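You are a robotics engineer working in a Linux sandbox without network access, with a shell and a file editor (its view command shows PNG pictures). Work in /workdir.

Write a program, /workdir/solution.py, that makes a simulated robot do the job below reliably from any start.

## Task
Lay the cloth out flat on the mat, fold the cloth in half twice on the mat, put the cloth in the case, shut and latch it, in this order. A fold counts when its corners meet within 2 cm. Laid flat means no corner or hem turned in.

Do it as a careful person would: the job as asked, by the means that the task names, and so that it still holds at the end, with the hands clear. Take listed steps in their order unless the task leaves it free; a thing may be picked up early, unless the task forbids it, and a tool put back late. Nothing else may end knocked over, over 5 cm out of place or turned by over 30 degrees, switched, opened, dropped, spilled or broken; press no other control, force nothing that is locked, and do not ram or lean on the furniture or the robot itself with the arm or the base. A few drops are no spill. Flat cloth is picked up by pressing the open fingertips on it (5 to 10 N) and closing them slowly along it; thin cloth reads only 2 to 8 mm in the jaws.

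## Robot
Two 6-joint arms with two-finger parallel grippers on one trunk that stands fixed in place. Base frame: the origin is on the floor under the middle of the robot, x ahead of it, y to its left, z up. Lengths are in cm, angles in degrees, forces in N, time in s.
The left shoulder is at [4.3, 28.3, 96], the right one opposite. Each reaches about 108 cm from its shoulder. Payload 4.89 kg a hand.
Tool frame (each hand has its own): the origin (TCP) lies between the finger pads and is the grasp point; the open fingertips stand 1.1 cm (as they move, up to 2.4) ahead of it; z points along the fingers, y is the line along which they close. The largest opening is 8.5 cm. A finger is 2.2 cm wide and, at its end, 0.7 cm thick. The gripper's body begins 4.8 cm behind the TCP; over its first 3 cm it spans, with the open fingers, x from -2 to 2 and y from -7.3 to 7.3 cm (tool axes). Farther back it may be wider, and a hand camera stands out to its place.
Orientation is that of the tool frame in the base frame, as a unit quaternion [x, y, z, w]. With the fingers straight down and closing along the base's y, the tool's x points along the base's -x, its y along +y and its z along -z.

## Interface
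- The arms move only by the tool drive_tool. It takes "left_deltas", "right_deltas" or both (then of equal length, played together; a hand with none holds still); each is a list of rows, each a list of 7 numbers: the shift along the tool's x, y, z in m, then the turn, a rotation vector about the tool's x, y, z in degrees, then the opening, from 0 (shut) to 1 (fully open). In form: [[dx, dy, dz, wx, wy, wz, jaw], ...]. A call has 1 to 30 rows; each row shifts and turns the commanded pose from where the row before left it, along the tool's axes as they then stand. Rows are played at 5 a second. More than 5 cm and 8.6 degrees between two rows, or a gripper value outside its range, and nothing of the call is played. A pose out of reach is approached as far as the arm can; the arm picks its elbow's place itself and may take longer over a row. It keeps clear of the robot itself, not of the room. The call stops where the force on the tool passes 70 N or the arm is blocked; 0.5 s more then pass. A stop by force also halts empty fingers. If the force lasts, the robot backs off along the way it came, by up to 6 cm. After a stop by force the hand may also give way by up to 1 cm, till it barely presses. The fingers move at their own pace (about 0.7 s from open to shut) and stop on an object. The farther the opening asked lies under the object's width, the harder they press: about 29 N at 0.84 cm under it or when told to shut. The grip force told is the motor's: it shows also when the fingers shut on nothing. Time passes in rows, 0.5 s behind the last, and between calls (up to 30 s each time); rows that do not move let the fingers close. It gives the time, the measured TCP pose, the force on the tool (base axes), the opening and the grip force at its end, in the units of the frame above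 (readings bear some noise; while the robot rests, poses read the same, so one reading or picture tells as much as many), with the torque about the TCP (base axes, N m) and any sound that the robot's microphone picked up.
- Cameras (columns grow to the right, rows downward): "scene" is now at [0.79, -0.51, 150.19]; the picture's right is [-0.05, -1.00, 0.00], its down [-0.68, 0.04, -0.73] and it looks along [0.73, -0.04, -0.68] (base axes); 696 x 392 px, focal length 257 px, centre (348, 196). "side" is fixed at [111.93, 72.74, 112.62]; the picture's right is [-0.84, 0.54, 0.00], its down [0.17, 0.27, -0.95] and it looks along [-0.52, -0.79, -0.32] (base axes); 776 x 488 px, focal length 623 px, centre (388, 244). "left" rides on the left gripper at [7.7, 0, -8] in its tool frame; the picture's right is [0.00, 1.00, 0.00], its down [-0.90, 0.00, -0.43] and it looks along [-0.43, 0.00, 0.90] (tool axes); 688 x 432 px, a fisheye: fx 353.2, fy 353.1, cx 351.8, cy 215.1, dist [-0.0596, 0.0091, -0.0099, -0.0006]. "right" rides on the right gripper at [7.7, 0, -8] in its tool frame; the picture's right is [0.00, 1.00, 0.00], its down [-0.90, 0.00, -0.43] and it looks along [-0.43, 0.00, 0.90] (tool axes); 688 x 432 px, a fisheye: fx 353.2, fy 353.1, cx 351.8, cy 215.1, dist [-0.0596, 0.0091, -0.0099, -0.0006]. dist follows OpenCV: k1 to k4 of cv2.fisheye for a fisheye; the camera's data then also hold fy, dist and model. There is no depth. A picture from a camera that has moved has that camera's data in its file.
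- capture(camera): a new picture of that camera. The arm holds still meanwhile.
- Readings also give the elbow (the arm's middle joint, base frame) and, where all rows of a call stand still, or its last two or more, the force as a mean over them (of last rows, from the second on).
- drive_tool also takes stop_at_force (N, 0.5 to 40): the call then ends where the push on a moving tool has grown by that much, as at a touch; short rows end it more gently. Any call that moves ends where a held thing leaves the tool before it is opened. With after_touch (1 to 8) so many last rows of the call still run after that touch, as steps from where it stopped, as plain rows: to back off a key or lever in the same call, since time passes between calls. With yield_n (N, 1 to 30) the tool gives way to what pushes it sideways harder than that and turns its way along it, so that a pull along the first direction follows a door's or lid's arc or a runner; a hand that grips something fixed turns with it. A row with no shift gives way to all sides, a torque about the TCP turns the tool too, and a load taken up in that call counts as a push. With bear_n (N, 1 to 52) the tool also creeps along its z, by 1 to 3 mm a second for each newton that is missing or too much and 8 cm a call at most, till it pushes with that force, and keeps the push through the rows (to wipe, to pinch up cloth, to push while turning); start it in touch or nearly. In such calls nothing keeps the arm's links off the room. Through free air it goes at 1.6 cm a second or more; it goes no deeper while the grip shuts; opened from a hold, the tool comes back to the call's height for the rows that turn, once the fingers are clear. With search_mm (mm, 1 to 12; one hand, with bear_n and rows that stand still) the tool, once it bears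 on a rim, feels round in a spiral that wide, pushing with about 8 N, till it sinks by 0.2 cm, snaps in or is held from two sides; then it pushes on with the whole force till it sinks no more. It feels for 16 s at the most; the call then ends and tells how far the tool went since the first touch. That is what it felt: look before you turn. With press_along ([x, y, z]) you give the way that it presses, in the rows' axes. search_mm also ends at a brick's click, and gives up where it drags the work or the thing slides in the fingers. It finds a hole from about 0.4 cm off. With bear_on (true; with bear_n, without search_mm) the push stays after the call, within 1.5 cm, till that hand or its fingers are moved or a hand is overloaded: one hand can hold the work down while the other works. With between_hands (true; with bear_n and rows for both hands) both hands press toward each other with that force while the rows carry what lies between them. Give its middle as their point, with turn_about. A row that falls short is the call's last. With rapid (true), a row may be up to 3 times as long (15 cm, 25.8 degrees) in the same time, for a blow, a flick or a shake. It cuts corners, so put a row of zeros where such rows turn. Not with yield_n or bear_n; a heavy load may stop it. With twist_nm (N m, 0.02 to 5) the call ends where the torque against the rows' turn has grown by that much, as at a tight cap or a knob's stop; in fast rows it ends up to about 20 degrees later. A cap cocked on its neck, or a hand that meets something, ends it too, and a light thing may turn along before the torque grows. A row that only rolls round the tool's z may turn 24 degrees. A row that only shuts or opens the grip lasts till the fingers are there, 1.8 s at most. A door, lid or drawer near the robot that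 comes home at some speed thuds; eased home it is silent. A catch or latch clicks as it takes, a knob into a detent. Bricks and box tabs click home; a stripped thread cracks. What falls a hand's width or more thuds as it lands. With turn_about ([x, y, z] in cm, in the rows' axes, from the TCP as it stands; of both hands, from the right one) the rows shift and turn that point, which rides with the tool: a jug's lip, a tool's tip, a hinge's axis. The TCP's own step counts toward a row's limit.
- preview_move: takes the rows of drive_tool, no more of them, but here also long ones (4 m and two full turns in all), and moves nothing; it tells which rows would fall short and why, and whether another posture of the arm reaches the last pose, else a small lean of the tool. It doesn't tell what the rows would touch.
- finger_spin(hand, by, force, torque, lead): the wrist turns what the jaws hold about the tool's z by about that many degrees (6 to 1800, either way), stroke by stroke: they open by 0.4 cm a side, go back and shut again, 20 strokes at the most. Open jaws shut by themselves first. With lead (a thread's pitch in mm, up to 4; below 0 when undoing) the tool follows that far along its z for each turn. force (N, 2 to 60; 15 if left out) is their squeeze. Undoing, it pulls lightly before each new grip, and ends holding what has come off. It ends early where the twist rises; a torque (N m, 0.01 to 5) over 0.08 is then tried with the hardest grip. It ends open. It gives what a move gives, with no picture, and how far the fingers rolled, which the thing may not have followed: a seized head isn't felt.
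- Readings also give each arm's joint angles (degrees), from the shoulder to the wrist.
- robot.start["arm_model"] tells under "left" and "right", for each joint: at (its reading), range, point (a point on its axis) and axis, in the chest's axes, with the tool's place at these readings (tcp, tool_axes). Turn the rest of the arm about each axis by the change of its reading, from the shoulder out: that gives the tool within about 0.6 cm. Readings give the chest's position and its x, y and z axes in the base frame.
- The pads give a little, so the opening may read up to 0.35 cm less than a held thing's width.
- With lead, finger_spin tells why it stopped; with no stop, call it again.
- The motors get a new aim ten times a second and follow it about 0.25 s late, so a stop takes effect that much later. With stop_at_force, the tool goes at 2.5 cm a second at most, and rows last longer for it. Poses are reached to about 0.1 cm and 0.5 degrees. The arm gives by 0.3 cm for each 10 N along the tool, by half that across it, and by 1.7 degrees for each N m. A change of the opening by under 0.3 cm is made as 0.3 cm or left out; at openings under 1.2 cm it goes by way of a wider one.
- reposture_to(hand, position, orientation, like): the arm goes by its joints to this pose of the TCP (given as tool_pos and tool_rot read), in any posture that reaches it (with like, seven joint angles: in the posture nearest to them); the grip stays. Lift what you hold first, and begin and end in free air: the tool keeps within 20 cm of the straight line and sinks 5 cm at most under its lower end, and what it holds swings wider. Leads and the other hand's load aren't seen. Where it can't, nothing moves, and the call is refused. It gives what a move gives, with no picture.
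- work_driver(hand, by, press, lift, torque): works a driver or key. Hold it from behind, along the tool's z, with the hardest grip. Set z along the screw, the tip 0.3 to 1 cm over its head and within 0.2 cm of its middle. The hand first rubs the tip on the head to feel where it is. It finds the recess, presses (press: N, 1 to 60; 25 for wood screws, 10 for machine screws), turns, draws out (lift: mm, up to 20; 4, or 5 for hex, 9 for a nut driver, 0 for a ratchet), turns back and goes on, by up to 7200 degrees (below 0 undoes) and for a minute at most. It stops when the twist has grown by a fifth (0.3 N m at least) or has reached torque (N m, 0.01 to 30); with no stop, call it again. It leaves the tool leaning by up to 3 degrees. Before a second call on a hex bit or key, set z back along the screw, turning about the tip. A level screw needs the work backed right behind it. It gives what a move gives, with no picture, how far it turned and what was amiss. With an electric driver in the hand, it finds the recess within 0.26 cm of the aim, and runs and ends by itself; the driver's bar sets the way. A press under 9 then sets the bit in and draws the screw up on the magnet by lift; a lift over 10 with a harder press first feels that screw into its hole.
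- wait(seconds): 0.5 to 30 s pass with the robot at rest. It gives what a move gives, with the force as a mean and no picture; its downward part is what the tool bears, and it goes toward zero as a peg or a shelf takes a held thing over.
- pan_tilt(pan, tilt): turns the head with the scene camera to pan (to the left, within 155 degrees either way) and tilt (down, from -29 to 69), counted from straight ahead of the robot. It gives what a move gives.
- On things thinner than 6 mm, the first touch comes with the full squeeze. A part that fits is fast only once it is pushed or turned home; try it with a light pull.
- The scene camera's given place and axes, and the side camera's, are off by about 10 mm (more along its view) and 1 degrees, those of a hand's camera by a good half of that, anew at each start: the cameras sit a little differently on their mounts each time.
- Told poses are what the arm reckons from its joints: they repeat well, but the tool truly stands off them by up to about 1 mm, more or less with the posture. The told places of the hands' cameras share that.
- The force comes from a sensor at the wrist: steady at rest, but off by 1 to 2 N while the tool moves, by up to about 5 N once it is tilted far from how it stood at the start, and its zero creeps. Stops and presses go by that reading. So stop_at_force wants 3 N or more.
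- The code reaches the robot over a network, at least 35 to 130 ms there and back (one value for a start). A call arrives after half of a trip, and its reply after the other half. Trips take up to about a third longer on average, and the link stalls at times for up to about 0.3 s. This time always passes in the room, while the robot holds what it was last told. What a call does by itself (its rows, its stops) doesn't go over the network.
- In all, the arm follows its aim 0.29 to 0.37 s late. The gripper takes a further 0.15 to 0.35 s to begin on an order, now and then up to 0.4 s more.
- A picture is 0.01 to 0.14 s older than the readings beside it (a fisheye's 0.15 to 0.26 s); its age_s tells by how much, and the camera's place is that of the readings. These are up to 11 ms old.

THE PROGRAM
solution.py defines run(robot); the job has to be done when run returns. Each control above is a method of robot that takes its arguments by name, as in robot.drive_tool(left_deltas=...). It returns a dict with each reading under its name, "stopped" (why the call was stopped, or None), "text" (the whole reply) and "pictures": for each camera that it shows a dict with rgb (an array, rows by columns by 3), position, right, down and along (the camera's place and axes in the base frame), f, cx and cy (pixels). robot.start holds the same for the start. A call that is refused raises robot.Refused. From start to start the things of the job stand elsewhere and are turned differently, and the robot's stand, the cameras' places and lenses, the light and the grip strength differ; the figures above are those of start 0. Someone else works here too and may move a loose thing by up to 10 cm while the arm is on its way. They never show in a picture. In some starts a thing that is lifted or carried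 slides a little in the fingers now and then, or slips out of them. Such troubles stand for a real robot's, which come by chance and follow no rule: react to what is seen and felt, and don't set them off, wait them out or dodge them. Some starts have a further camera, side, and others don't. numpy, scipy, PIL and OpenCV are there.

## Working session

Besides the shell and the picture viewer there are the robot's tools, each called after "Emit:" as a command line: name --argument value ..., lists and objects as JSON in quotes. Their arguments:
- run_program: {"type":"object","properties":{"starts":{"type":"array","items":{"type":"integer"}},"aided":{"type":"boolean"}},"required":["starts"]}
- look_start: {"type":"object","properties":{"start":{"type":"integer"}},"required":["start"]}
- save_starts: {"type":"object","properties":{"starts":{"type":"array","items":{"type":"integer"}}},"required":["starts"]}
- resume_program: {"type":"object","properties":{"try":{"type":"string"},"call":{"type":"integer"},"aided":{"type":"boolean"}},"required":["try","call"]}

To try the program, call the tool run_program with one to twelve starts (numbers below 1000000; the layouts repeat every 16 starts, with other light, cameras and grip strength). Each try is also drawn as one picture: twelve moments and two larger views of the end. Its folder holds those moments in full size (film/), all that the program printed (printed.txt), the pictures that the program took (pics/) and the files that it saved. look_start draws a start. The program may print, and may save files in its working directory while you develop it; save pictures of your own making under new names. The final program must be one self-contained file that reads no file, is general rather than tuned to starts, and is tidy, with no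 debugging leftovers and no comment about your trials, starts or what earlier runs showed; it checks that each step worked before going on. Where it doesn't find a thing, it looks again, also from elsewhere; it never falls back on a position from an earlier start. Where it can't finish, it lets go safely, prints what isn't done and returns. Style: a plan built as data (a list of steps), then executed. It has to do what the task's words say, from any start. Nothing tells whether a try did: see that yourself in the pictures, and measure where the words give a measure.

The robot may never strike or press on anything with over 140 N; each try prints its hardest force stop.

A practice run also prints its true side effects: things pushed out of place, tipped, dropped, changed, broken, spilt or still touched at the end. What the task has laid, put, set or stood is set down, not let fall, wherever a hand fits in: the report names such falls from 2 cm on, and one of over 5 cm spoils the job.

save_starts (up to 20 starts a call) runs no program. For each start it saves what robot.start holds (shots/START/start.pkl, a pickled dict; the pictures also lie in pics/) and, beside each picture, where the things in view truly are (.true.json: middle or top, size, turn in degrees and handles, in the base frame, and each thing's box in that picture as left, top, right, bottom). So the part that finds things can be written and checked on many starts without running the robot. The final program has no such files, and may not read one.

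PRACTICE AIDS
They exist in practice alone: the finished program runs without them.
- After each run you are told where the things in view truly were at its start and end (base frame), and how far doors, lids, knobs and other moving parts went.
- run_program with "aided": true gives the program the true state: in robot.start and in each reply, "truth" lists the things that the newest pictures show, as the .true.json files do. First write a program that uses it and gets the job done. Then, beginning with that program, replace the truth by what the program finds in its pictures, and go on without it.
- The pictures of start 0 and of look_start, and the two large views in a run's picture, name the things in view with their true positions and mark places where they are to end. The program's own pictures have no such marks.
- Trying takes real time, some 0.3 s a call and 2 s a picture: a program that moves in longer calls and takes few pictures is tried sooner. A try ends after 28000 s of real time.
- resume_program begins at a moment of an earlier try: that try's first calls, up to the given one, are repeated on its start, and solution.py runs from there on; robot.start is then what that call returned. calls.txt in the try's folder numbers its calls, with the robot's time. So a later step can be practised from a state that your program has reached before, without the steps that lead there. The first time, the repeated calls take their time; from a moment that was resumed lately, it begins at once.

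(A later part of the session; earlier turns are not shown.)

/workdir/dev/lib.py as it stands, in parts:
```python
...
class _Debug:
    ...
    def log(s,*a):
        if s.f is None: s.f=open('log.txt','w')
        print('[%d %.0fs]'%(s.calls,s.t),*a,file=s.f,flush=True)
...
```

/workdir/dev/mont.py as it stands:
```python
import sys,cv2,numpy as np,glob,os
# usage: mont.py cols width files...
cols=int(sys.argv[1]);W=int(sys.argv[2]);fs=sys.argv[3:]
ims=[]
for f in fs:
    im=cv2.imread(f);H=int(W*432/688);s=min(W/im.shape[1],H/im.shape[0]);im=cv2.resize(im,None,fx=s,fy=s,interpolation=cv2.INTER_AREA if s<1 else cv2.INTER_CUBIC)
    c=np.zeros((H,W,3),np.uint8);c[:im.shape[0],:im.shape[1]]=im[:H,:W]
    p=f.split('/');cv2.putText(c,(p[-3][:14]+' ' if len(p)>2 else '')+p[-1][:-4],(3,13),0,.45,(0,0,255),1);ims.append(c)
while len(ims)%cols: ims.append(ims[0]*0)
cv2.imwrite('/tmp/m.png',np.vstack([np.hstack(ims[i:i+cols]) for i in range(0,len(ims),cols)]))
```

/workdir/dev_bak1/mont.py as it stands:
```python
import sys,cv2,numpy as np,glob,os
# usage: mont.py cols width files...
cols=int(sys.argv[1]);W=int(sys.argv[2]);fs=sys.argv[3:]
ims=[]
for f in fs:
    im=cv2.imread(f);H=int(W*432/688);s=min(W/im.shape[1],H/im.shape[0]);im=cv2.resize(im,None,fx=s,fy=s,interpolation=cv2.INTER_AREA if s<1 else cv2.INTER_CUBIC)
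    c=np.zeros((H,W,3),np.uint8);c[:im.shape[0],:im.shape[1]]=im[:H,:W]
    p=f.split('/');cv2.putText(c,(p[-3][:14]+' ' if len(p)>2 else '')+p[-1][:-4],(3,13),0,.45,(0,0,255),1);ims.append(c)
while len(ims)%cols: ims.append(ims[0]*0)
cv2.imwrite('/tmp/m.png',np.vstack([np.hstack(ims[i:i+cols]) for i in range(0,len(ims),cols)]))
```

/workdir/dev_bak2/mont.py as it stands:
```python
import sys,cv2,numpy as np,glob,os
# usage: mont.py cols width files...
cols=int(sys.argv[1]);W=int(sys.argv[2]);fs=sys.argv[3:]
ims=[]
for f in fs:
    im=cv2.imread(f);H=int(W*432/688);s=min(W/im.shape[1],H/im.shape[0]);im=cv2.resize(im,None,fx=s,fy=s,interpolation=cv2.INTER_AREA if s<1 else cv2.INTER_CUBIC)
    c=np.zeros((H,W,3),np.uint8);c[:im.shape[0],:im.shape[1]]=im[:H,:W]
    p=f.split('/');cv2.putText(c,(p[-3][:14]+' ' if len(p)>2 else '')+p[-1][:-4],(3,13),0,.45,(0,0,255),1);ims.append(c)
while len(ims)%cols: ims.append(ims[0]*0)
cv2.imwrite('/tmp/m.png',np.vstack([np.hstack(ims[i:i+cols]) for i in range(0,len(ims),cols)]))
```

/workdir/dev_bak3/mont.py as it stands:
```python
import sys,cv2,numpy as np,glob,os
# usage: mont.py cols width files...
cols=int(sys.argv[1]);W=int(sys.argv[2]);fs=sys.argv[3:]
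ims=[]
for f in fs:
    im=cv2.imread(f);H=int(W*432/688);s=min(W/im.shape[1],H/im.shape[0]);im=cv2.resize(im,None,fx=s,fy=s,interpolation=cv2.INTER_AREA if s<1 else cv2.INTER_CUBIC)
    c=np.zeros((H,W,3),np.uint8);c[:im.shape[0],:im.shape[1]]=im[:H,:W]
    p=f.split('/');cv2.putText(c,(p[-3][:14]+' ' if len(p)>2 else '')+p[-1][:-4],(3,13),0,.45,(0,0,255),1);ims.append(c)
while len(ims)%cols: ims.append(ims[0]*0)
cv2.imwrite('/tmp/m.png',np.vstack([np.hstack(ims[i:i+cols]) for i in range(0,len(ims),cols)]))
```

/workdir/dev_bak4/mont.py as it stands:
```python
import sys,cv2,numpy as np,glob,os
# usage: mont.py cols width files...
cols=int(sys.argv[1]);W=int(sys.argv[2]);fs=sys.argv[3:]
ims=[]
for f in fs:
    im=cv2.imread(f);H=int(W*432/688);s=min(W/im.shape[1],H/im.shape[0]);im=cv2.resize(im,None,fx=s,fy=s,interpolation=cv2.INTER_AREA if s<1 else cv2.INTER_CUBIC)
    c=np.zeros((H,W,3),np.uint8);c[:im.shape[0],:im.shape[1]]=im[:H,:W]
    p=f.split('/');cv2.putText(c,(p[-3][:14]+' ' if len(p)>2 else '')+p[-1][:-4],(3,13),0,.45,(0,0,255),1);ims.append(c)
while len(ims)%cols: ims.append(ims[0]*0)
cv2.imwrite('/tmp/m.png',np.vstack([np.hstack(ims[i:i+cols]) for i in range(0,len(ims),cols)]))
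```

```bash
cd /workdir; for s in 48 52 55; do awk '/STEP fold the cloth once/{p=1} /TROUBLE|STEP put/{if(p){exit}} p' runs/090_start$s/log.txt | grep -o "saved d[0-9]*_\(photo\|brink\)" | awk -v s=$s '{print "runs/090_start" s "/" $2 ".jpg"}' | sed -n '3,11p'; done > /tmp/f; cat /tmp/f | wc -l; python3 dev/mont.py 9 220 $(cat /tmp/f); for s in 48 52 55; do awk '/STEP fold the cloth once/{p=1} /TROUBLE|STEP put/{if(p){exit}} p' runs/090_start$s/log.txt | grep "TRUE cloth \(down\|drawn\|released\|at brink\|under\|brushed\|face\|hanging\)" | cut -c1-150; done
```

```text
27
[268 541s] TRUE cloth down [[86.1, -11.1, 74.6], [86.3, -11.2, 74.8], [58.9, -10.8, 74.5], [58.4, -10.6, 74.1]] top 76.3 d01,12,23,30,02,13=[ 0.3 27.4
[270 543s] TRUE cloth drawn [[82.6, -6.8, 74.5], [82.7, -6.9, 74.7], [55.6, -6.7, 72.5], [56.5, -6.4, 71.1]] top 76.4 d01,12,23,30,02,13=[ 0.2 27.2  1
[272 548s] TRUE cloth released [[82.5, -6.8, 74.5], [82.7, -6.9, 74.7], [56.5, -6.9, 71.6], [57.9, -6.7, 70.6]] top 75.2 d01,12,23,30,02,13=[ 0.3 26.4
[280 562s] TRUE cloth at brink [[82.5, -6.8, 74.5], [82.7, -6.9, 74.7], [56.5, -6.9, 71.6], [57.9, -6.7, 70.6]] top 75.2 d01,12,23,30,02,13=[ 0.3 26.4
[281 565s] TRUE cloth under [[82.5, -6.8, 74.5], [82.7, -6.9, 74.7], [56.5, -6.9, 71.6], [57.9, -6.7, 70.6]] top 75.2 d01,12,23,30,02,13=[ 0.3 26.4  1
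[283 567s] TRUE cloth brushed [[82.5, -6.8, 74.5], [82.7, -6.9, 74.7], [56.4, -6.8, 75.4], [57.4, -6.2, 70.7]] top 76.7 d01,12,23,30,02,13=[ 0.3 26.3 
[285 570s] TRUE cloth face [[81.7, -7.0, 74.5], [81.8, -7.1, 74.7], [57.6, -7.0, 76.7], [57.1, -4.9, 70.5]] top 78.1 d01,12,23,30,02,13=[ 0.2 24.3  6.
[288 576s] TRUE cloth hanging [[61.6, -0.4, 74.1], [61.7, -3.8, 75.0], [61.7, -6.7, 102.4], [61.3, 7.6, 90.9]] top 103.7 d01,12,23,30,02,13=[ 3.5 27.6
[178 353s] TRUE cloth down [[86.4, -10.9, 75.0], [86.3, -10.9, 74.3], [58.5, -10.9, 74.1], [59.3, -11.1, 74.1]] top 76.7 d01,12,23,30,02,13=[ 0.7 27.8
[180 355s] TRUE cloth drawn [[82.9, -6.5, 75.1], [82.7, -6.7, 74.3], [55.3, -6.8, 72.5], [56.0, -7.0, 72.9]] top 76.9 d01,12,23,30,02,13=[ 0.8 27.5  0
[182 360s] TRUE cloth released [[82.8, -6.5, 75.1], [82.7, -6.6, 74.3], [57.8, -6.8, 70.7], [56.8, -7.0, 72.1]] top 75.5 d01,12,23,30,02,13=[ 0.8 25.2
[190 375s] TRUE cloth at brink [[82.8, -6.5, 75.1], [82.7, -6.6, 74.3], [57.8, -6.8, 70.7], [56.8, -7.0, 72.1]] top 75.5 d01,12,23,30,02,13=[ 0.8 25.2
[191 378s] TRUE cloth under [[82.8, -6.5, 75.1], [82.7, -6.6, 74.3], [57.8, -6.8, 70.7], [56.8, -7.0, 72.1]] top 75.5 d01,12,23,30,02,13=[ 0.8 25.2  1
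[193 380s] TRUE cloth brushed [[82.8, -6.5, 75.1], [82.7, -6.6, 74.3], [58.0, -6.4, 70.7], [56.2, -6.8, 74.5]] top 76.7 d01,12,23,30,02,13=[ 0.8 25.  
[195 384s] TRUE cloth face [[82.8, -6.5, 75.1], [82.7, -6.6, 74.3], [55.9, -5.7, 71.8], [56.5, -6.7, 77.3]] top 77.3 d01,12,23,30,02,13=[ 0.8 26.9  5.
[198 389s] TRUE cloth hanging [[60.2, -7.5, 75.8], [65.3, -1.9, 74.3], [56.2, 7.7, 94.4], [62.0, -6.7, 103.2]] top 103.2 d01,12,23,30,02,13=[ 7.7 24.1
[212 441s] TRUE cloth down [[85.7, -18.8, 74.3], [86.1, -18.7, 75.6], [58.9, -19.2, 74.1], [58.5, -18.5, 74.1]] top 76.6 d01,12,23,30,02,13=[ 1.4 27.2
[214 443s] TRUE cloth drawn [[82.3, -14.8, 74.3], [82.2, -14.7, 75.6], [55.6, -14.9, 72.2], [56.3, -14.2, 71.3]] top 76.5 d01,12,23,30,02,13=[ 1.3 26.
[216 447s] TRUE cloth released [[82.3, -14.8, 74.3], [82.1, -14.7, 75.6], [56.8, -15.0, 71.2], [57.9, -14.3, 70.7]] top 75.6 d01,12,23,30,02,13=[ 1.3 
[224 462s] TRUE cloth at brink [[82.3, -14.8, 74.3], [82.1, -14.7, 75.6], [56.8, -15.0, 71.2], [57.9, -14.3, 70.7]] top 75.6 d01,12,23,30,02,13=[ 1.3 
[225 465s] TRUE cloth under [[82.3, -14.8, 74.3], [82.1, -14.7, 75.6], [56.8, -15.0, 71.2], [57.9, -14.3, 70.7]] top 75.6 d01,12,23,30,02,13=[ 1.3 25.
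[227 467s] TRUE cloth brushed [[82.3, -14.8, 74.3], [82.1, -14.7, 75.6], [56.9, -14.8, 74.9], [57.1, -13.9, 70.9]] top 76.9 d01,12,23,30,02,13=[ 1.3 2
[229 470s] TRUE cloth face [[82.3, -14.8, 74.3], [82.1, -14.7, 75.6], [57.1, -15.0, 77.1], [56.1, -13.0, 71.6]] top 77.1 d01,12,23,30,02,13=[ 1.3 25. 
[232 476s] TRUE cloth hanging [[63.5, -11.4, 74.2], [60.9, -25.2, 75.7], [61.9, -26.6, 102.7], [65.9, -14.2, 90.4]] top 103.1 d01,12,23,30,02,13=[14.1
```

View /tmp/m.png

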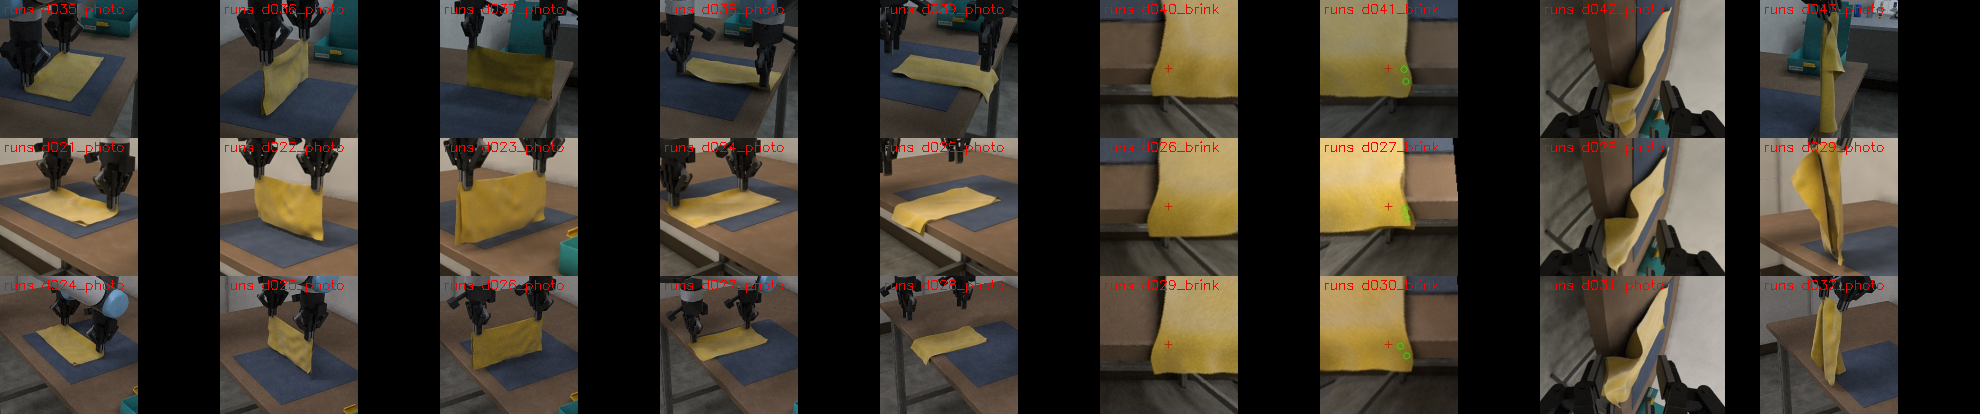

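```bash
cd /workdir; for r in 084 085 086; do echo == $r; grep "GRIP\|TRUE cloth" runs/${r}_start53/log.txt | cut -c1-175; done; for s in 49 53 58; do awk '/STEP fold the cloth once/{p=1} /TROUBLE|STEP put/{if(p){exit}} p' runs/090_start$s/log.txt | grep "TRUE cloth \(down\|drawn\|released\|face\|half\|over\|laid\)" | cut -c1-130; done
```

```text
== 084
[226 423s] TRUE cloth look [[73.0, -7.2, 74.3], [74.6, -8.0, 74.3], [73.3, -7.5, 74.5], [73.7, -7.1, 74.4]] top 76.1 d01,12,23,30,02,13=[1.8 1.4 0.6 0.7 0.5 1.3] open 0.26
[229 430s] TRUE cloth before [[73.0, -7.2, 74.3], [74.6, -8.0, 74.3], [73.3, -7.5, 74.5], [73.7, -7.1, 74.4]] top 76.1 d01,12,23,30,02,13=[1.8 1.4 0.6 0.7 0.5 1.3] open 0.26
[233 435s] TRUE cloth landed [[73.0, -7.2, 74.3], [74.6, -8.0, 74.3], [73.5, -7.7, 74.5], [73.7, -7.1, 74.5]] top 76.0 d01,12,23,30,02,13=[1.8 1.2 0.6 0.7 0.7 1.3] open 0.26
[236 437s] TRUE cloth 0.75 [[73.1, -7.2, 74.3], [74.6, -8.0, 74.3], [73.9, -7.9, 74.5], [74.1, -7.3, 74.5]] top 76.0 d01,12,23,30,02,13=[1.7 0.7 0.6 1.  1.1 0.9] open 0.26
[239 440s] TRUE cloth 0.5 [[73.1, -7.2, 74.3], [74.6, -8.0, 74.3], [73.9, -7.9, 74.5], [74.1, -7.3, 74.5]] top 76.3 d01,12,23,30,02,13=[1.7 0.7 0.6 1.  1.1 0.9] open 0.26
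[242 443s] TRUE cloth 0.25 [[72.9, -7.1, 74.3], [74.6, -8.0, 74.3], [73.6, -7.8, 74.5], [73.8, -7.2, 74.4]] top 76.4 d01,12,23,30,02,13=[1.9 1.  0.6 0.9 1.  1.1] open 0.25
[245 446s] TRUE cloth 0.0 [[72.3, -6.8, 74.3], [74.2, -7.8, 74.3], [73.0, -7.4, 74.5], [73.2, -6.9, 74.4]] top 76.5 d01,12,23,30,02,13=[2.1 1.3 0.5 0.9 0.9 1.3] open 0.24
[248 449s] TRUE cloth up [[71.5, -6.3, 74.3], [73.3, -7.4, 74.3], [72.8, -7.3, 74.5], [72.9, -6.8, 74.5]] top 78.3 d01,12,23,30,02,13=[2.1 0.5 0.5 1.5 1.7 0.7] open 0.23
[251 459s] TRUE cloth hang [[79.8, -6.9, 74.4], [81.4, -7.1, 76.2], [79.5, -8.3, 77.6], [80.3, -7.9, 77.3]] top 89.4 d01,12,23,30,02,13=[2.4 2.6 0.9 3.1 3.5 1.7] open 0.10
== 085
[226 423s] TRUE cloth look [[73.0, -7.2, 74.3], [74.6, -8.0, 74.3], [73.3, -7.5, 74.5], [73.7, -7.1, 74.4]] top 76.1 d01,12,23,30,02,13=[1.8 1.4 0.6 0.7 0.5 1.3] open 0.26
[234 442s] GRIP [('right', 4, 5.2, array([76.6, -4.4]), 0.92, True)]
[234 442s] TRUE cloth scooped [[76.1, -4.4, 75.0], [77.0, -5.5, 74.8], [75.7, -4.4, 76.2], [76.2, -4.6, 75.2]] top 76.7 d01,12,23,30,02,13=[1.4 2.2 1.1 0.3 1.3 1.3] open 0.24
[236 444s] TRUE cloth half [[78.3, -2.3, 83.2], [76.2, -6.4, 75.3], [78.0, -2.1, 84.4], [78.4, -2.5, 83.4]] top 84.8 d01,12,23,30,02,13=[ 9.1 10.2  1.1  0.3  1.3  9.3] open 0.
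[238 447s] TRUE cloth hanging [[76.8, -6.7, 74.4], [75.9, -6.8, 75.1], [81.0, 1.0, 93.9], [76.2, -3.8, 75.2]] top 94.0 d01,12,23,30,02,13=[ 1.1 21.  19.9  3.1 21.4  3. ] open 
[240 452s] TRUE cloth above [[94.3, -28.0, 74.1], [76.7, -41.9, 78.5], [85.3, -48.2, 100.5], [78.2, -40.2, 80.1]] top 100.6 d01,12,23,30,02,13=[22.9 24.4 23.  21.1 34.4  2.8] 
[242 456s] TRUE cloth half down [[91.7, -27.2, 74.1], [77.1, -41.7, 75.4], [81.7, -44.2, 85.1], [79.2, -41.0, 75.5]] top 85.3 d01,12,23,30,02,13=[20.6 11.  10.4 18.7 22.6  2.2
[245 458s] TRUE cloth set down [[91.7, -27.2, 74.1], [76.4, -41.6, 74.9], [77.7, -40.2, 77.1], [78.3, -41.1, 74.5]] top 81.6 d01,12,23,30,02,13=[21.   2.9  2.8 19.3 19.3  2. ]
[251 466s] TRUE cloth stowed [[90.6, -26.4, 74.1], [75.3, -40.6, 74.8], [73.3, -40.0, 74.5], [77.2, -40.2, 74.6]] top 81.5 d01,12,23,30,02,13=[20.9  2.1  3.9 19.2 22.   2. ] o
== 086
[226 423s] TRUE cloth look [[73.0, -7.2, 74.3], [74.6, -8.0, 74.3], [73.3, -7.5, 74.5], [73.7, -7.1, 74.4]] top 76.1 d01,12,23,30,02,13=[1.8 1.4 0.6 0.7 0.5 1.3] open 0.26
[230 435s] TRUE cloth pressed [[73.0, -7.2, 74.3], [74.6, -8.0, 74.3], [73.9, -8.0, 74.4], [73.7, -7.1, 74.5]] top 75.9 d01,12,23,30,02,13=[1.8 0.7 0.9 0.7 1.2 1.3] open 0.28
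[232 437s] TRUE cloth dragged [[73.9, -7.3, 74.4], [75.0, -7.8, 74.4], [76.9, -9.7, 74.3], [74.6, -7.2, 74.5]] top 76.6 d01,12,23,30,02,13=[1.2 2.7 3.4 0.7 3.8 0.7] open 0.29
[234 440s] TRUE cloth dragged [[76.2, -6.1, 74.4], [76.9, -7.1, 74.4], [78.7, -12.6, 74.3], [76.8, -6.3, 74.5]] top 77.1 d01,12,23,30,02,13=[1.2 5.8 6.6 0.6 7.  0.8] open 0.31
[236 446s] TRUE cloth dragged [[77.1, -0.6, 74.4], [75.6, -1.6, 74.4], [65.6, -4.0, 74.1], [76.7, -1.1, 74.5]] top 77.9 d01,12,23,30,02,13=[ 1.8 10.3 11.5  0.6 12.   1.2] open
[238 447s] TRUE cloth off [[77.1, -0.6, 74.4], [75.6, -1.6, 74.4], [65.8, -3.8, 74.1], [76.8, -1.1, 74.5]] top 76.9 d01,12,23,30,02,13=[ 1.8 10.  11.3  0.6 11.7  1.3] open 0.3
[244 456s] TRUE cloth look [[77.1, -0.6, 74.4], [75.6, -1.6, 74.4], [65.8, -3.8, 74.1], [76.8, -1.1, 74.5]] top 76.9 d01,12,23,30,02,13=[ 1.8 10.  11.3  0.6 11.7  1.3] open 0.
[247 463s] TRUE cloth pressed [[77.1, -0.6, 74.4], [75.6, -1.6, 74.4], [65.8, -3.8, 74.1], [76.8, -1.1, 74.6]] top 76.9 d01,12,23,30,02,13=[ 1.8 10.  11.3  0.6 11.7  1.3] open
[249 464s] TRUE cloth dragged [[77.1, -0.6, 74.4], [75.6, -1.6, 74.3], [67.3, -3.2, 74.1], [77.1, -1.2, 74.5]] top 76.8 d01,12,23,30,02,13=[ 1.8  8.5 10.   0.6 10.1  1.6] open
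[252 466s] TRUE cloth off [[77.1, -0.6, 74.4], [75.6, -1.6, 74.4], [67.3, -3.1, 74.1], [77.1, -1.1, 74.5]] top 76.8 d01,12,23,30,02,13=[ 1.8  8.4 10.   0.5 10.1  1.6] open 0.3
[302 616s] TRUE cloth down [[86.2, -10.7, 74.3], [86.0, -10.9, 74.3], [58.4, -10.7, 74.7], [58.5, -9.9, 74.4]] top 76.7 d01,12,23,
[304 618s] TRUE cloth drawn [[82.9, -6.4, 74.3], [82.5, -6.6, 74.3], [55.4, -6.7, 72.4], [55.7, -5.6, 72.3]] top 76.8 d01,12,23,30
[306 622s] TRUE cloth released [[82.9, -6.4, 74.3], [82.5, -6.6, 74.3], [55.8, -6.7, 71.9], [56.2, -5.6, 71.7]] top 75.7 d01,12,23
[319 645s] TRUE cloth face [[82.9, -6.4, 74.3], [82.5, -6.6, 74.3], [56.0, -6.4, 77.6], [57.5, -4.7, 76.8]] top 77.6 d01,12,23,30,
[327 659s] TRUE cloth half laid [[68.8, -10.0, 74.4], [69.2, -10.0, 74.4], [78.5, -6.3, 86.1], [78.7, -4.6, 84.5]] top 86.1 d01,12
[328 663s] TRUE cloth over [[68.8, -10.0, 74.4], [69.2, -10.0, 74.3], [69.8, -9.1, 77.2], [70.8, -7.3, 76.1]] top 77.2 d01,12,23,3
[331 667s] TRUE cloth laid [[68.8, -10.0, 74.4], [69.2, -10.0, 74.3], [69.5, -9.2, 76.3], [70.2, -7.5, 75.2]] top 76.3 d01,12,23,3
[217 441s] TRUE cloth down [[90.9, -10.4, 74.3], [89.6, -10.8, 75.0], [62.4, -8.9, 73.9], [63.4, -9.2, 74.1]] top 76.9 d01,12,23,3
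[219 444s] TRUE cloth drawn [[87.6, -6.4, 74.3], [85.8, -6.7, 75.0], [59.7, -4.5, 71.4], [61.4, -5.0, 71.4]] top 76.7 d01,12,23,30
[221 448s] TRUE cloth released [[87.6, -6.4, 74.3], [85.8, -6.7, 75.0], [61.3, -4.8, 70.3], [61.5, -5.2, 71.3]] top 75.6 d01,12,23
[234 472s] TRUE cloth face [[87.5, -6.4, 74.3], [85.7, -6.8, 75.0], [63.1, -5.0, 76.3], [63.9, -5.3, 75.9]] top 77.5 d01,12,23,30,
[242 486s] TRUE cloth half laid [[73.5, -8.8, 74.3], [75.6, -10.0, 74.3], [83.6, -6.2, 83.6], [83.8, -6.5, 82.6]] top 85.1 d01,12,
[243 490s] TRUE cloth over [[73.2, -8.8, 74.3], [75.6, -10.0, 74.3], [77.2, -8.6, 75.5], [78.1, -8.8, 74.9]] top 77.1 d01,12,23,30
[246 494s] TRUE cloth laid [[73.1, -8.9, 74.3], [75.6, -10.0, 74.3], [76.8, -8.9, 74.5], [77.7, -8.8, 74.5]] top 76.6 d01,12,23,30
[297 611s] TRUE cloth down [[92.1, -10.6, 74.3], [90.9, -11.1, 74.3], [63.4, -10.6, 74.0], [64.9, -11.5, 74.1]] top 76.8 d01,12,23
[299 613s] TRUE cloth drawn [[88.7, -6.4, 74.3], [87.2, -6.9, 74.3], [60.3, -6.3, 72.4], [62.1, -6.5, 73.5]] top 76.6 d01,12,23,30
[301 618s] TRUE cloth released [[87.9, -6.6, 74.3], [85.4, -7.2, 74.3], [61.6, -2.9, 69.9], [61.5, -5.5, 72.5]] top 75.9 d01,12,23
[314 642s] TRUE cloth face [[87.9, -6.6, 74.3], [85.4, -7.2, 74.3], [63.4, -2.9, 76.4], [62.2, -5.0, 77.0]] top 77.3 d01,12,23,30,
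[322 656s] TRUE cloth half laid [[71.7, -10.4, 74.6], [74.5, -11.9, 74.4], [83.6, -9.7, 83.4], [83.5, -11.7, 84.2]] top 85.4 d01,1
[323 660s] TRUE cloth over [[71.8, -10.4, 74.6], [74.5, -11.9, 74.4], [75.9, -9.3, 75.3], [75.1, -11.3, 75.9]] top 78.6 d01,12,23,
[326 664s] TRUE cloth laid [[71.7, -10.4, 74.4], [74.5, -11.9, 74.4], [75.0, -9.5, 74.5], [74.6, -11.5, 74.9]] top 78.6 d01,12,23,
```

```bash
cd /workdir; cat > /tmp/an7.py <<'E'
import re,sys,glob
files=[]
for d in sorted(glob.glob('runs/'+sys.argv[1]+'_*')):
    last=[];pl=[];step='';look=None
    for l in open(d+'/log.txt'):
        if 'STEP' in l: step=l
        m=re.search(r'saved (d\d+_(\w+))',l)
        if m:
            if m[2]=='look': look=m[1]; last=[]; pl=[]
            if m[2] in('brink','photo'): last.append(m[1])
        if '] places' in l: pl.append(re.findall(r'\[[^\]]*\]',l)[3])
        m=re.search(r'FACE \[([-\d.]+), ([-\d.]+)\]',l)
        if m and 'flat' in step:
            bad=min(float(m[1]),float(m[2]))<0.1 or max(float(m[1]),float(m[2]))>0.5
            print(d[-2:],l[:11],m[1],m[2],pl,'BAD' if bad else '')
            if bad: files+=[d+'/'+f+'.jpg' for f in [look]+last[-3:]]
open('/tmp/f','w').write(' '.join(files))
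E
python3 /tmp/an7.py 090; python3 - <<'E'
import cv2,numpy as np
fs=open('/tmp/f').read().split()
rows=[]
for i in range(0,len(fs),4):
    ims=[cv2.imread(f) for f in fs[i:i+4]]
    ims[0]=ims[0][:,:ims[0].shape[0]]
    ims=[cv2.resize(im,(int(im.shape[1]*170/im.shape[0]),170)) for im in ims]
    r=np.hstack(ims); cv2.putText(r,fs[i].split('/')[1][-2:]+fs[i].split('/')[2][:4],(2,14),0,.5,(0,0,255),1); rows.append(r)
if len(rows)%2: rows.append(rows[0]*0)
cv2.imwrite('/tmp/m.png',np.vstack([np.hstack(rows[i:i+2]) for i in range(0,len(rows),2)]))
E
```

```text
48 [154 305s]  0.15 0.0 ['[0.9 2.8]', '[3.9 3.4]'] BAD
48 [235 474s]  0.15 0.15 ['[2.4 2.5]'] 
49 [245 502s]  0.17 0.17 ['[2.  2.2]', '[3.41 3.6 ]'] 
49 [269 548s]  0.17 0.17 ['[2.4 3.1]'] 
50 [175 370s]  0.08 0.15 ['[4.21 2.51]'] BAD
52 [145 286s]  0.16 0.12 ['[3.7 2.1]'] 
52 [387 808s]  0.05 0.23 ['[2.41 1.48]', '[3.7  2.31]'] BAD
53 [184 374s]  0.16 0.16 ['[2.71 1.7 ]', '[3.1 3.5]'] 
53 [425 828s]  0.04 0.0 ['[2.7 1.8]', '[3.8  3.51]'] BAD
55 [169 351s]  0.19 0.19 ['[3.4 2.2]'] 
55 [322 673s]  0.0 0.16 ['[5.  3.1]'] BAD
56 [145 296s]  0.2 0.0 ['[2.5  3.39]'] BAD
56 [301 648s]  0.08 0.16 ['[2.41 2.4 ]'] BAD
58 [183 378s]  0.15 0.15 ['[0.9 2.8]', '[3.7 3. ]'] 
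58 [207 426s]  0.15 1.06 ['[3.  3.3]'] BAD
58 [240 493s]  0.11 1.1 ['[2.  3.6]', '[4.4 4.2]'] BAD
58 [264 541s]  0.15 0.15 ['[3.2 2.7]'] 
59 [155 328s]  0.16 0.16 ['[3.  2.8]'] 
59 [195 412s]  0.0 0.16 ['[3.3 3.1]'] BAD
59 [318 701s]  0.16 0.16 ['[3.2 2.3]'] 
59 [352 772s]  0.16 0.16 ['[2.8 2.7]'] 
59 [386 844s]  0.16 0.2 ['[2.9 3.6]'] 
60 [274 592s]  0.0 0.24 ['[1.9  0.51]', '[3.69 4.11]'] BAD
61 [155 314s]  0.0 0.19 ['[1.6 3.2]', '[3.8 3.5]'] BAD
61 [255 524s]  0.15 0.15 ['[-1.3  2.4]', '[4.8 3.1]'] 
61 [288 588s]  0.19 0.0 ['[1.8 2.9]', '[2.7 3.2]'] BAD
61 [388 800s]  0.15 0.0 ['[2.6 2.1]', '[3.7 3.8]'] BAD
63 [148 309s]  0.16 0.23 ['[3.29 2.8 ]'] 
63 [181 370s]  0.28 0.0 ['[2.9  1.89]', '[3.5  3.01]'] BAD
63 [262 547s]  0.07 0.16 ['[3.5  2.51]'] BAD
```

View /tmp/m.png

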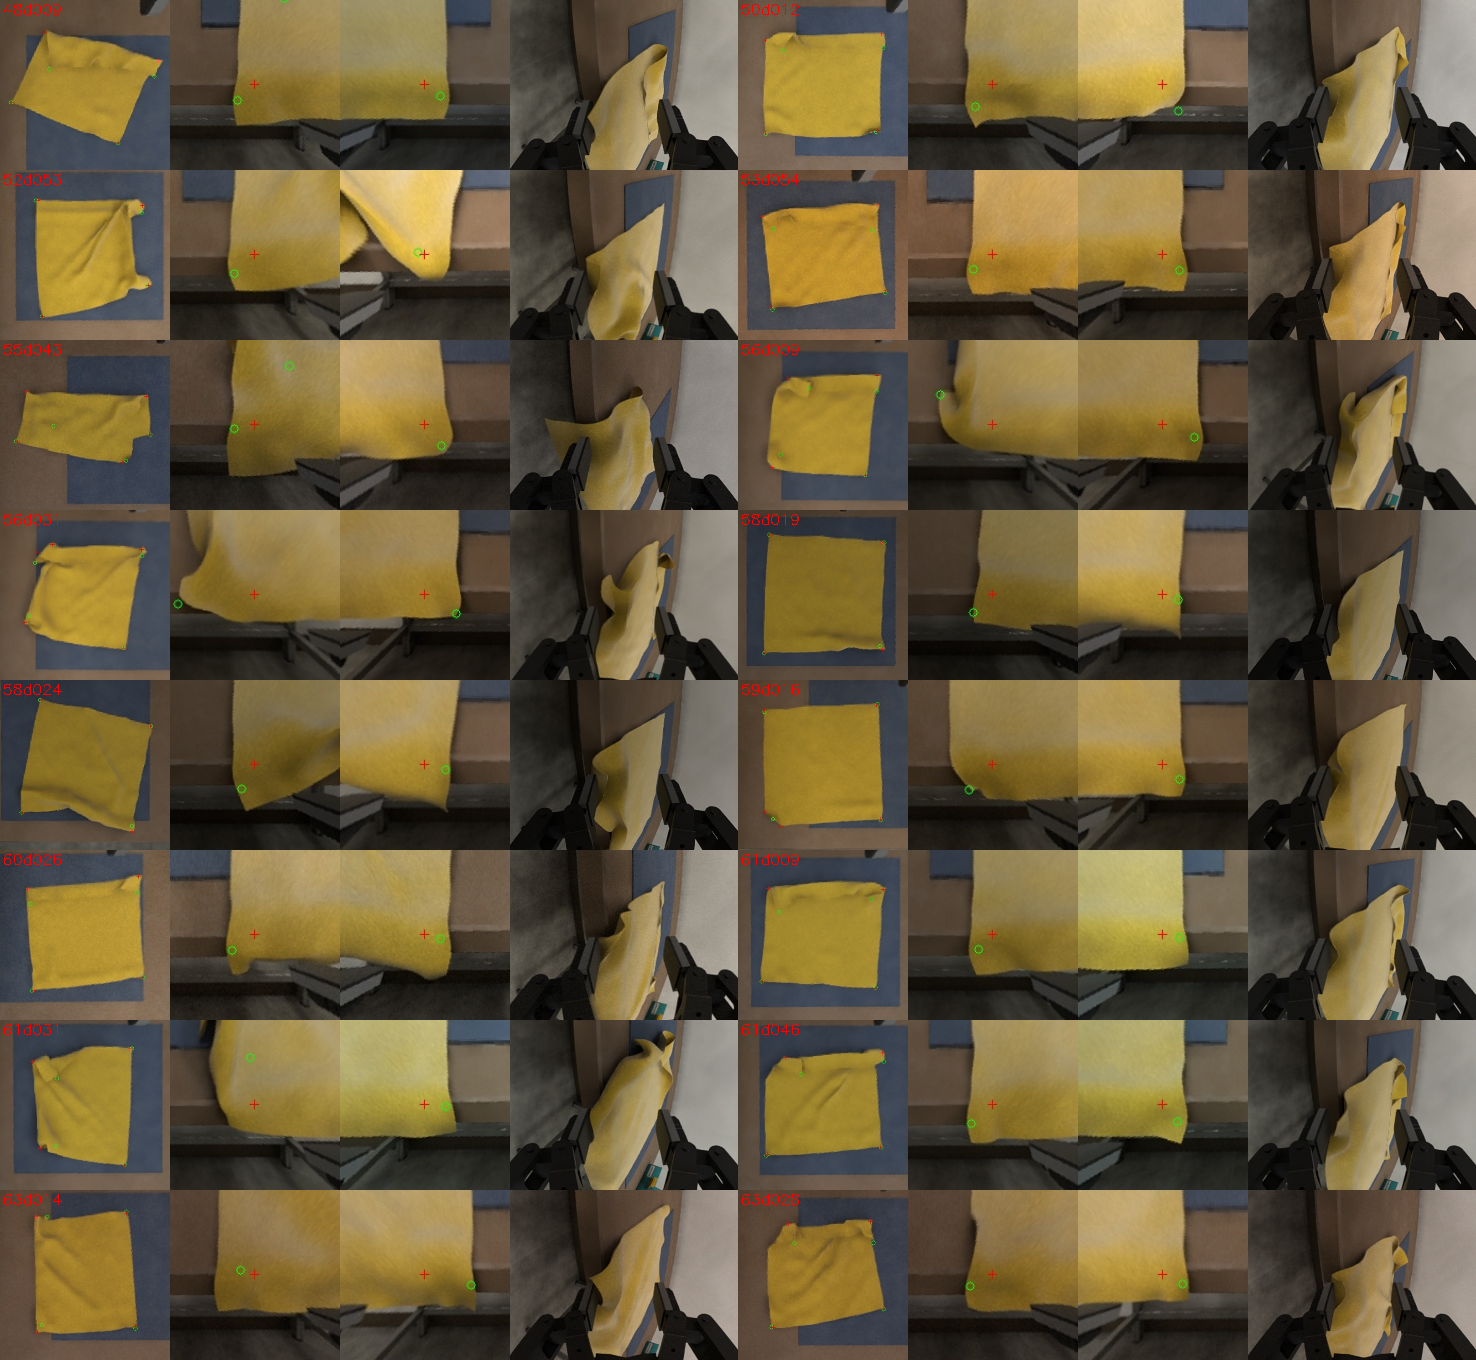

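```bash
cd /workdir; grep -v "  view\|saved\|landed" runs/090_start50/log.txt | awk '/FACE/{p=1} p' | head -16 | cut -c1-230; echo; grep -v "  view\|saved\|landed" runs/090_start63/log.txt | awk '/FACE \[0.07/{p=1} p' | head -16 | cut -c1-230; for s in 52 55 63; do echo $s; grep -v "  view\|saved\|landed" runs/090_start$s/log.txt | grep -B4 -A0 "TROUBLE the cloth slipped" | cut -c1-230; done; sed -n '/^def take_hem/,/^def take_edges/p' /workdir/dev_bak4/p6_grips.py; grep -n "OVERHANG =\|BRINK_GAP =" /workdir/dev_bak4/p6_grips.py
```

```text
[175 370s] FACE [0.08, 0.15] [array([58.26, 11.8 , 76.69]), array([ 58.12, -11.06,  76.69])]
[175 370s] TRUE cloth face [[76.4, -13.3, 74.4], [56.8, -12.5, 77.3], [58.5, 13.1, 76.8], [75.3, 10.2, 74.8]] top 77.3 d01,12,23,30,02,13=[19.8 25.7 17.2 23.5 32.  29.4] open 0.80
[176 375s]   drive  l [ 98.5   1.2 101.9 -90.9  39.2  -0.1] w0.04 F[-0.9  0.8 -0.5] | r [ 98.4 -21.5 101.8  89.3  22.1  -0.5] w0.15 F[-0.5 -0.6  0.2]  
[176 375s] TROUBLE the cloth slipped out of the fingers
[177 377s]   drive  l [ 90.5   8.7 104.1 -75.6  27.6 -12.3] w0.00 F[ 0.6  0.1 -0.6] | r [ 98.5 -21.5 101.8  89.3  22.1  -0.5] w0.15 F[ 0.  -1.1  0. ] stopped in row 7 (left hand): the held thing left the tool; the commanded pose i
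[177 377s] STEP lay the cloth out flat
[178 382s]   drive  l [ 50.   47.  109.3  -0.1   0.1  -0. ] w0.00 F[ 0.8 -0.5  0. ] | r [ 50.  -47.1 109.3   0.3   0.   -0.1] w0.15 F[ 0.3  0.5 -0.4]  
[182 387s]   drive  l [ 50.   47.  109.3  -0.1   0.    0.1] w0.00 F[ 0.7 -0.8  0.3] | r [ 66.  -75.5 110.1  -0.2  -0.2   0.2] w8.53 F[-0.4  0.5  0.5]  
[185 390s]   drive  l [ 50.   47.  109.3  -0.1   0.    0.1] w0.00 F[ 1.  -0.4  0.1] | r [ 64.  -63.5 110.3   0.2   0.   -0.1] w8.53 F[ 0.2 -0.4  0.6]  
[187 390s] TRUE cloth look [[61.2, -29.9, 0.1], [46.7, -48.5, 0.1], [50.0, -60.7, 2.6], [66.9, -52.9, 0.1]] top 2.8 d01,12,23,30,02,13=[23.6 12.9 18.8 23.7 32.9 20.7] open 0.62
[187 390s] area 84
[187 390s] flat? [ 7.45 20.9   5.39 12.38] [16.62 17.99] gaps [0.55 1.41 1.88 0.27] hem 1.27 over 42.4
[187 390s] CHOOSE [] 0.12 False 0
[188 394s]   drive  l [ 50.   47.  109.3  -0.1   0.    0.1] w0.00 F[ 0.8 -0.3  0.4] | r [ 50.  -47.1 109.2   0.2   0.   -0.1] w8.53 F[ 0.3 -0.3  0.4]  
[188 394s] TROUBLE the cloth is out of the left hand's reach
[188 394s] STEP lay the cloth out flat

[262 547s] FACE [0.07, 0.16] [array([58.13, 11.72, 76.43]), array([ 58.09, -11.84,  76.49])]
[262 547s] TRUE cloth face [[58.1, 12.8, 76.4], [56.6, -12.4, 77.1], [74.0, -14.1, 76.0], [75.1, 6.3, 76.1]] top 77.2 d01,12,23,30,02,13=[25.3 17.5 20.4 18.2 31.3 26.3] open 0.77
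[263 552s]   drive  l [ 98.6   1.7 101.4 -89.7  38.8   0.1] w0.00 F[-0.6 -3.4  1.8] | r [ 98.7 -21.7 101.6  90.3  22.1   0.1] w0.16 F[-1.5  0.7  0.9] stopped in row 21 (left hand): the held thing left the tool; the commanded pose 
[263 552s] TROUBLE a hand did not get through (stopped in row 21 (left hand): the held thing left the tool; the commanded pose is now the measured one)
[264 557s]   drive  l [ 50.  47. 109.  -0.   0.   0.] w0.00 F[0.8 0.3 0.1] | r [ 98.7 -21.7 101.6  90.3  22.3   0.1] w0.16 F[-0.7 -0.3  1.3]  
[265 559s]   drive  l [ 50.   47.  109.    0.   -0.1   0.1] w0.00 F[0.4 0.3 0. ] | r [ 98.5 -21.8 101.9  90.2  16.8   0.1] w0.16 F[-0.8  0.8  1.3]  ['right hand out of reach, approached as far as the arm can: row 3 (row 3: joint 3
[266 565s]   drive {'stop_at_force': 6.0} l [ 50.   47.  109.    0.   -0.1   0.1] w0.00 F[0.2 0.1 0.3] | r [ 98.5 -21.8  87.3  90.2  16.8   0.1] w0.16 F[-0.9  0.3  2. ]  
[267 571s]   drive {'stop_at_force': 6.0} l [ 50.   47.  109.    0.   -0.1   0.1] w0.00 F[0.2 0.1 0.3] | r [ 98.7 -21.7  75.9  90.2  16.8   0.1] w0.16 F[-0.9  0.4  1.9]  
[268 572s]   drive  l [ 50.   47.  109.    0.   -0.1   0.1] w0.00 F[0.2 0.1 0.3] | r [ 98.7 -21.7  75.9  90.2  16.8   0.1] w2.97 F[-1.1  0.3  1.6]  
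[269 575s]   drive  l [ 50.   47.  109.    0.   -0.1   0.1] w0.00 F[0.3 0.2 0. ] | r [ 98.7 -21.8 103.   90.5  21.3   4.7] w2.97 F[-0.8  0.4  1.6]  
[269 575s] STEP lay the cloth out flat
[270 579s]   drive  l [ 50.   47.  109.    0.   -0.1   0.1] w0.00 F[0.  0.4 0.2] | r [ 49.9 -46.8 109.   -0.2   0.1   0.5] w2.97 F[0.3 0.5 0.6]  
[274 585s]   drive  l [ 74.5   1.6 110.2   0.1   0.3  -0.1] w8.51 F[0.7 0.8 0.6] | r [ 85.4 -36.2 110.    0.3  -0.2  -0.3] w8.51 F[-0.2 -0.1  0.7]  
[277 585s] TRUE cloth look [[94.0, -14.1, 74.8], [97.8, -21.9, 78.2], [97.7, -23.6, 74.3], [103.0, -12.6, 75.0]] top 79.1 d01,12,23,30,02,13=[ 9.3  4.3 12.2  9.1 10.2 11.1] open 0.24
[277 585s] area 173
[277 585s] flat? [14.66 13.05 14.92  9.7 ] [18.68 18.48] gaps [1.35 1.2  1.64 1.19] hem 1.5 over 8.7
52
[294 613s]   drive  l [ 61.1  11.2  98.3 -89.6  -0.4  -0.2] w0.28 F[ 0.5 -0.1 -0.1] | r [ 61.2 -11.3  98.3  90.2  -0.2  -0.2] w0.23 F[0.  1.3 0.7]  
[295 615s]   drive {'stop_at_force': 3.0} l [ 61.   15.2  98.3 -89.7  -0.2  -0.4] w0.00 F[ 0.5 -0.3  0. ] | r [ 61.2 -15.3  98.3  90.2  -0.2  -0.1] w0.23 F[0.  0.8 0.5] stopped in row 10 (left hand): the held thing left the tool; 
[295 615s] STRETCHED 30.5 0.0 0.23
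[297 620s]   drive  l [ 87.5  15.1  75.6 -89.7  -0.    0.2] w0.00 F[ 0.  -0.3  0.6] | r [ 87.7 -15.1  75.6  90.1   0.1  -0.2] w0.23 F[-0.8  0.4  0.3]  
[297 620s] TROUBLE the cloth slipped out of the fingers
55
[359 760s]   drive  l [ 61.2   4.8  98.4 -90.   -0.2   0.1] w0.08 F[ 0.9  0.1 -0.3] | r [ 61.2 -20.8  98.3  89.8  -0.1  -0.1] w0.19 F[-1.5 -0.6 -0.2]  
[360 761s]   drive {'stop_at_force': 3.0} l [ 61.2   7.3  98.3 -90.   -0.3   0. ] w0.00 F[ 0.6 -0.5 -0.2] | r [ 61.2 -23.4  98.3  89.8   0.    0. ] w0.19 F[ 0.2 -0.7 -0.5] stopped in row 7 (left hand): the held thing left the tool
[360 761s] STRETCHED 30.7 0.0 0.19
[362 766s]   drive  l [ 87.8   7.2  75.7 -90.    0.    0.2] w0.00 F[0.4 0.5 0.2] | r [ 87.9 -23.1  75.6  89.8  -0.2   0. ] w0.19 F[-0.7 -0.3 -0.2]  
[362 766s] TROUBLE the cloth slipped out of the fingers
63
[119 253s]   drive  l [ 61.1   9.1 101.  -90.1  -0.1  -3.8] w0.21 F[-0.5 -2.6  0.9] | r [ 61.3  -9.1 101.1  90.2  -0.    3.6] w0.23 F[0.6 3.  0. ]  
[120 255s]   drive {'stop_at_force': 3.0} l [ 61.2  12.4 101.  -90.2  -0.2  -3.6] w0.21 F[ 0.1  0.1 -0.1] | r [ 61.3 -12.4 101.1  90.2  -0.    3.6] w0.05 F[0.4 0.5 0.7] stopped in row 9 (right hand): the held thing left the tool; 
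[120 255s] STRETCHED 24.8 0.21 0.05
[122 260s]   drive  l [ 90.7  12.2  75.5 -89.8   0.3  -0.3] w0.21 F[-0.1  0.   0.5] | r [ 90.7 -12.2  75.4  90.1   0.   -0.2] w0.05 F[-0.2  0.1  0.7]  
[122 260s] TROUBLE the cloth slipped out of the fingers
def take_hem(job, shape, ends, inset=HEM_INSET):
    """Slide the cloth till a hem droops over the table's edge, and take it; give how much each hand holds."""
    mat, along = job.mat, unit(ends[0] - ends[1])
    inward = -across(along)
    starts = {hand: shape.edge_near(end - SIDE[hand] * inset * along, inward) + (OVERHANG + 0.9) * inward
              for hand, end in zip(HANDS, ends)}
    places = {hand: middle_line(job) + SIDE[hand] * (distance(*starts.values()) + 0.3) / 2 for hand in HANDS}
    for _ in range(3):
        slide_cloth(job, starts, {hand: mat.place(job.brink + 0.9, y) for hand, y in places.items()})
        places, overhangs = view_overhang(job, places, inset)
        if min(overhangs.values()) > OVERHANG - 1.0:
            break
        starts = {hand: mat.place(job.brink + 0.9 + max(OVERHANG - overhangs[hand], 0), y) for hand, y in places.items()}
    grip_overhang(job, places)
    return {hand: overhang - UNHELD for hand, overhang in overhangs.items()}


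def take_edges(job, edges, layers, inset=None):
7:OVERHANG = 3.1                 # how far a hem is drawn over the table's edge
8:BRINK_GAP = 0.85               # how far the fingertips stay off that edge
```

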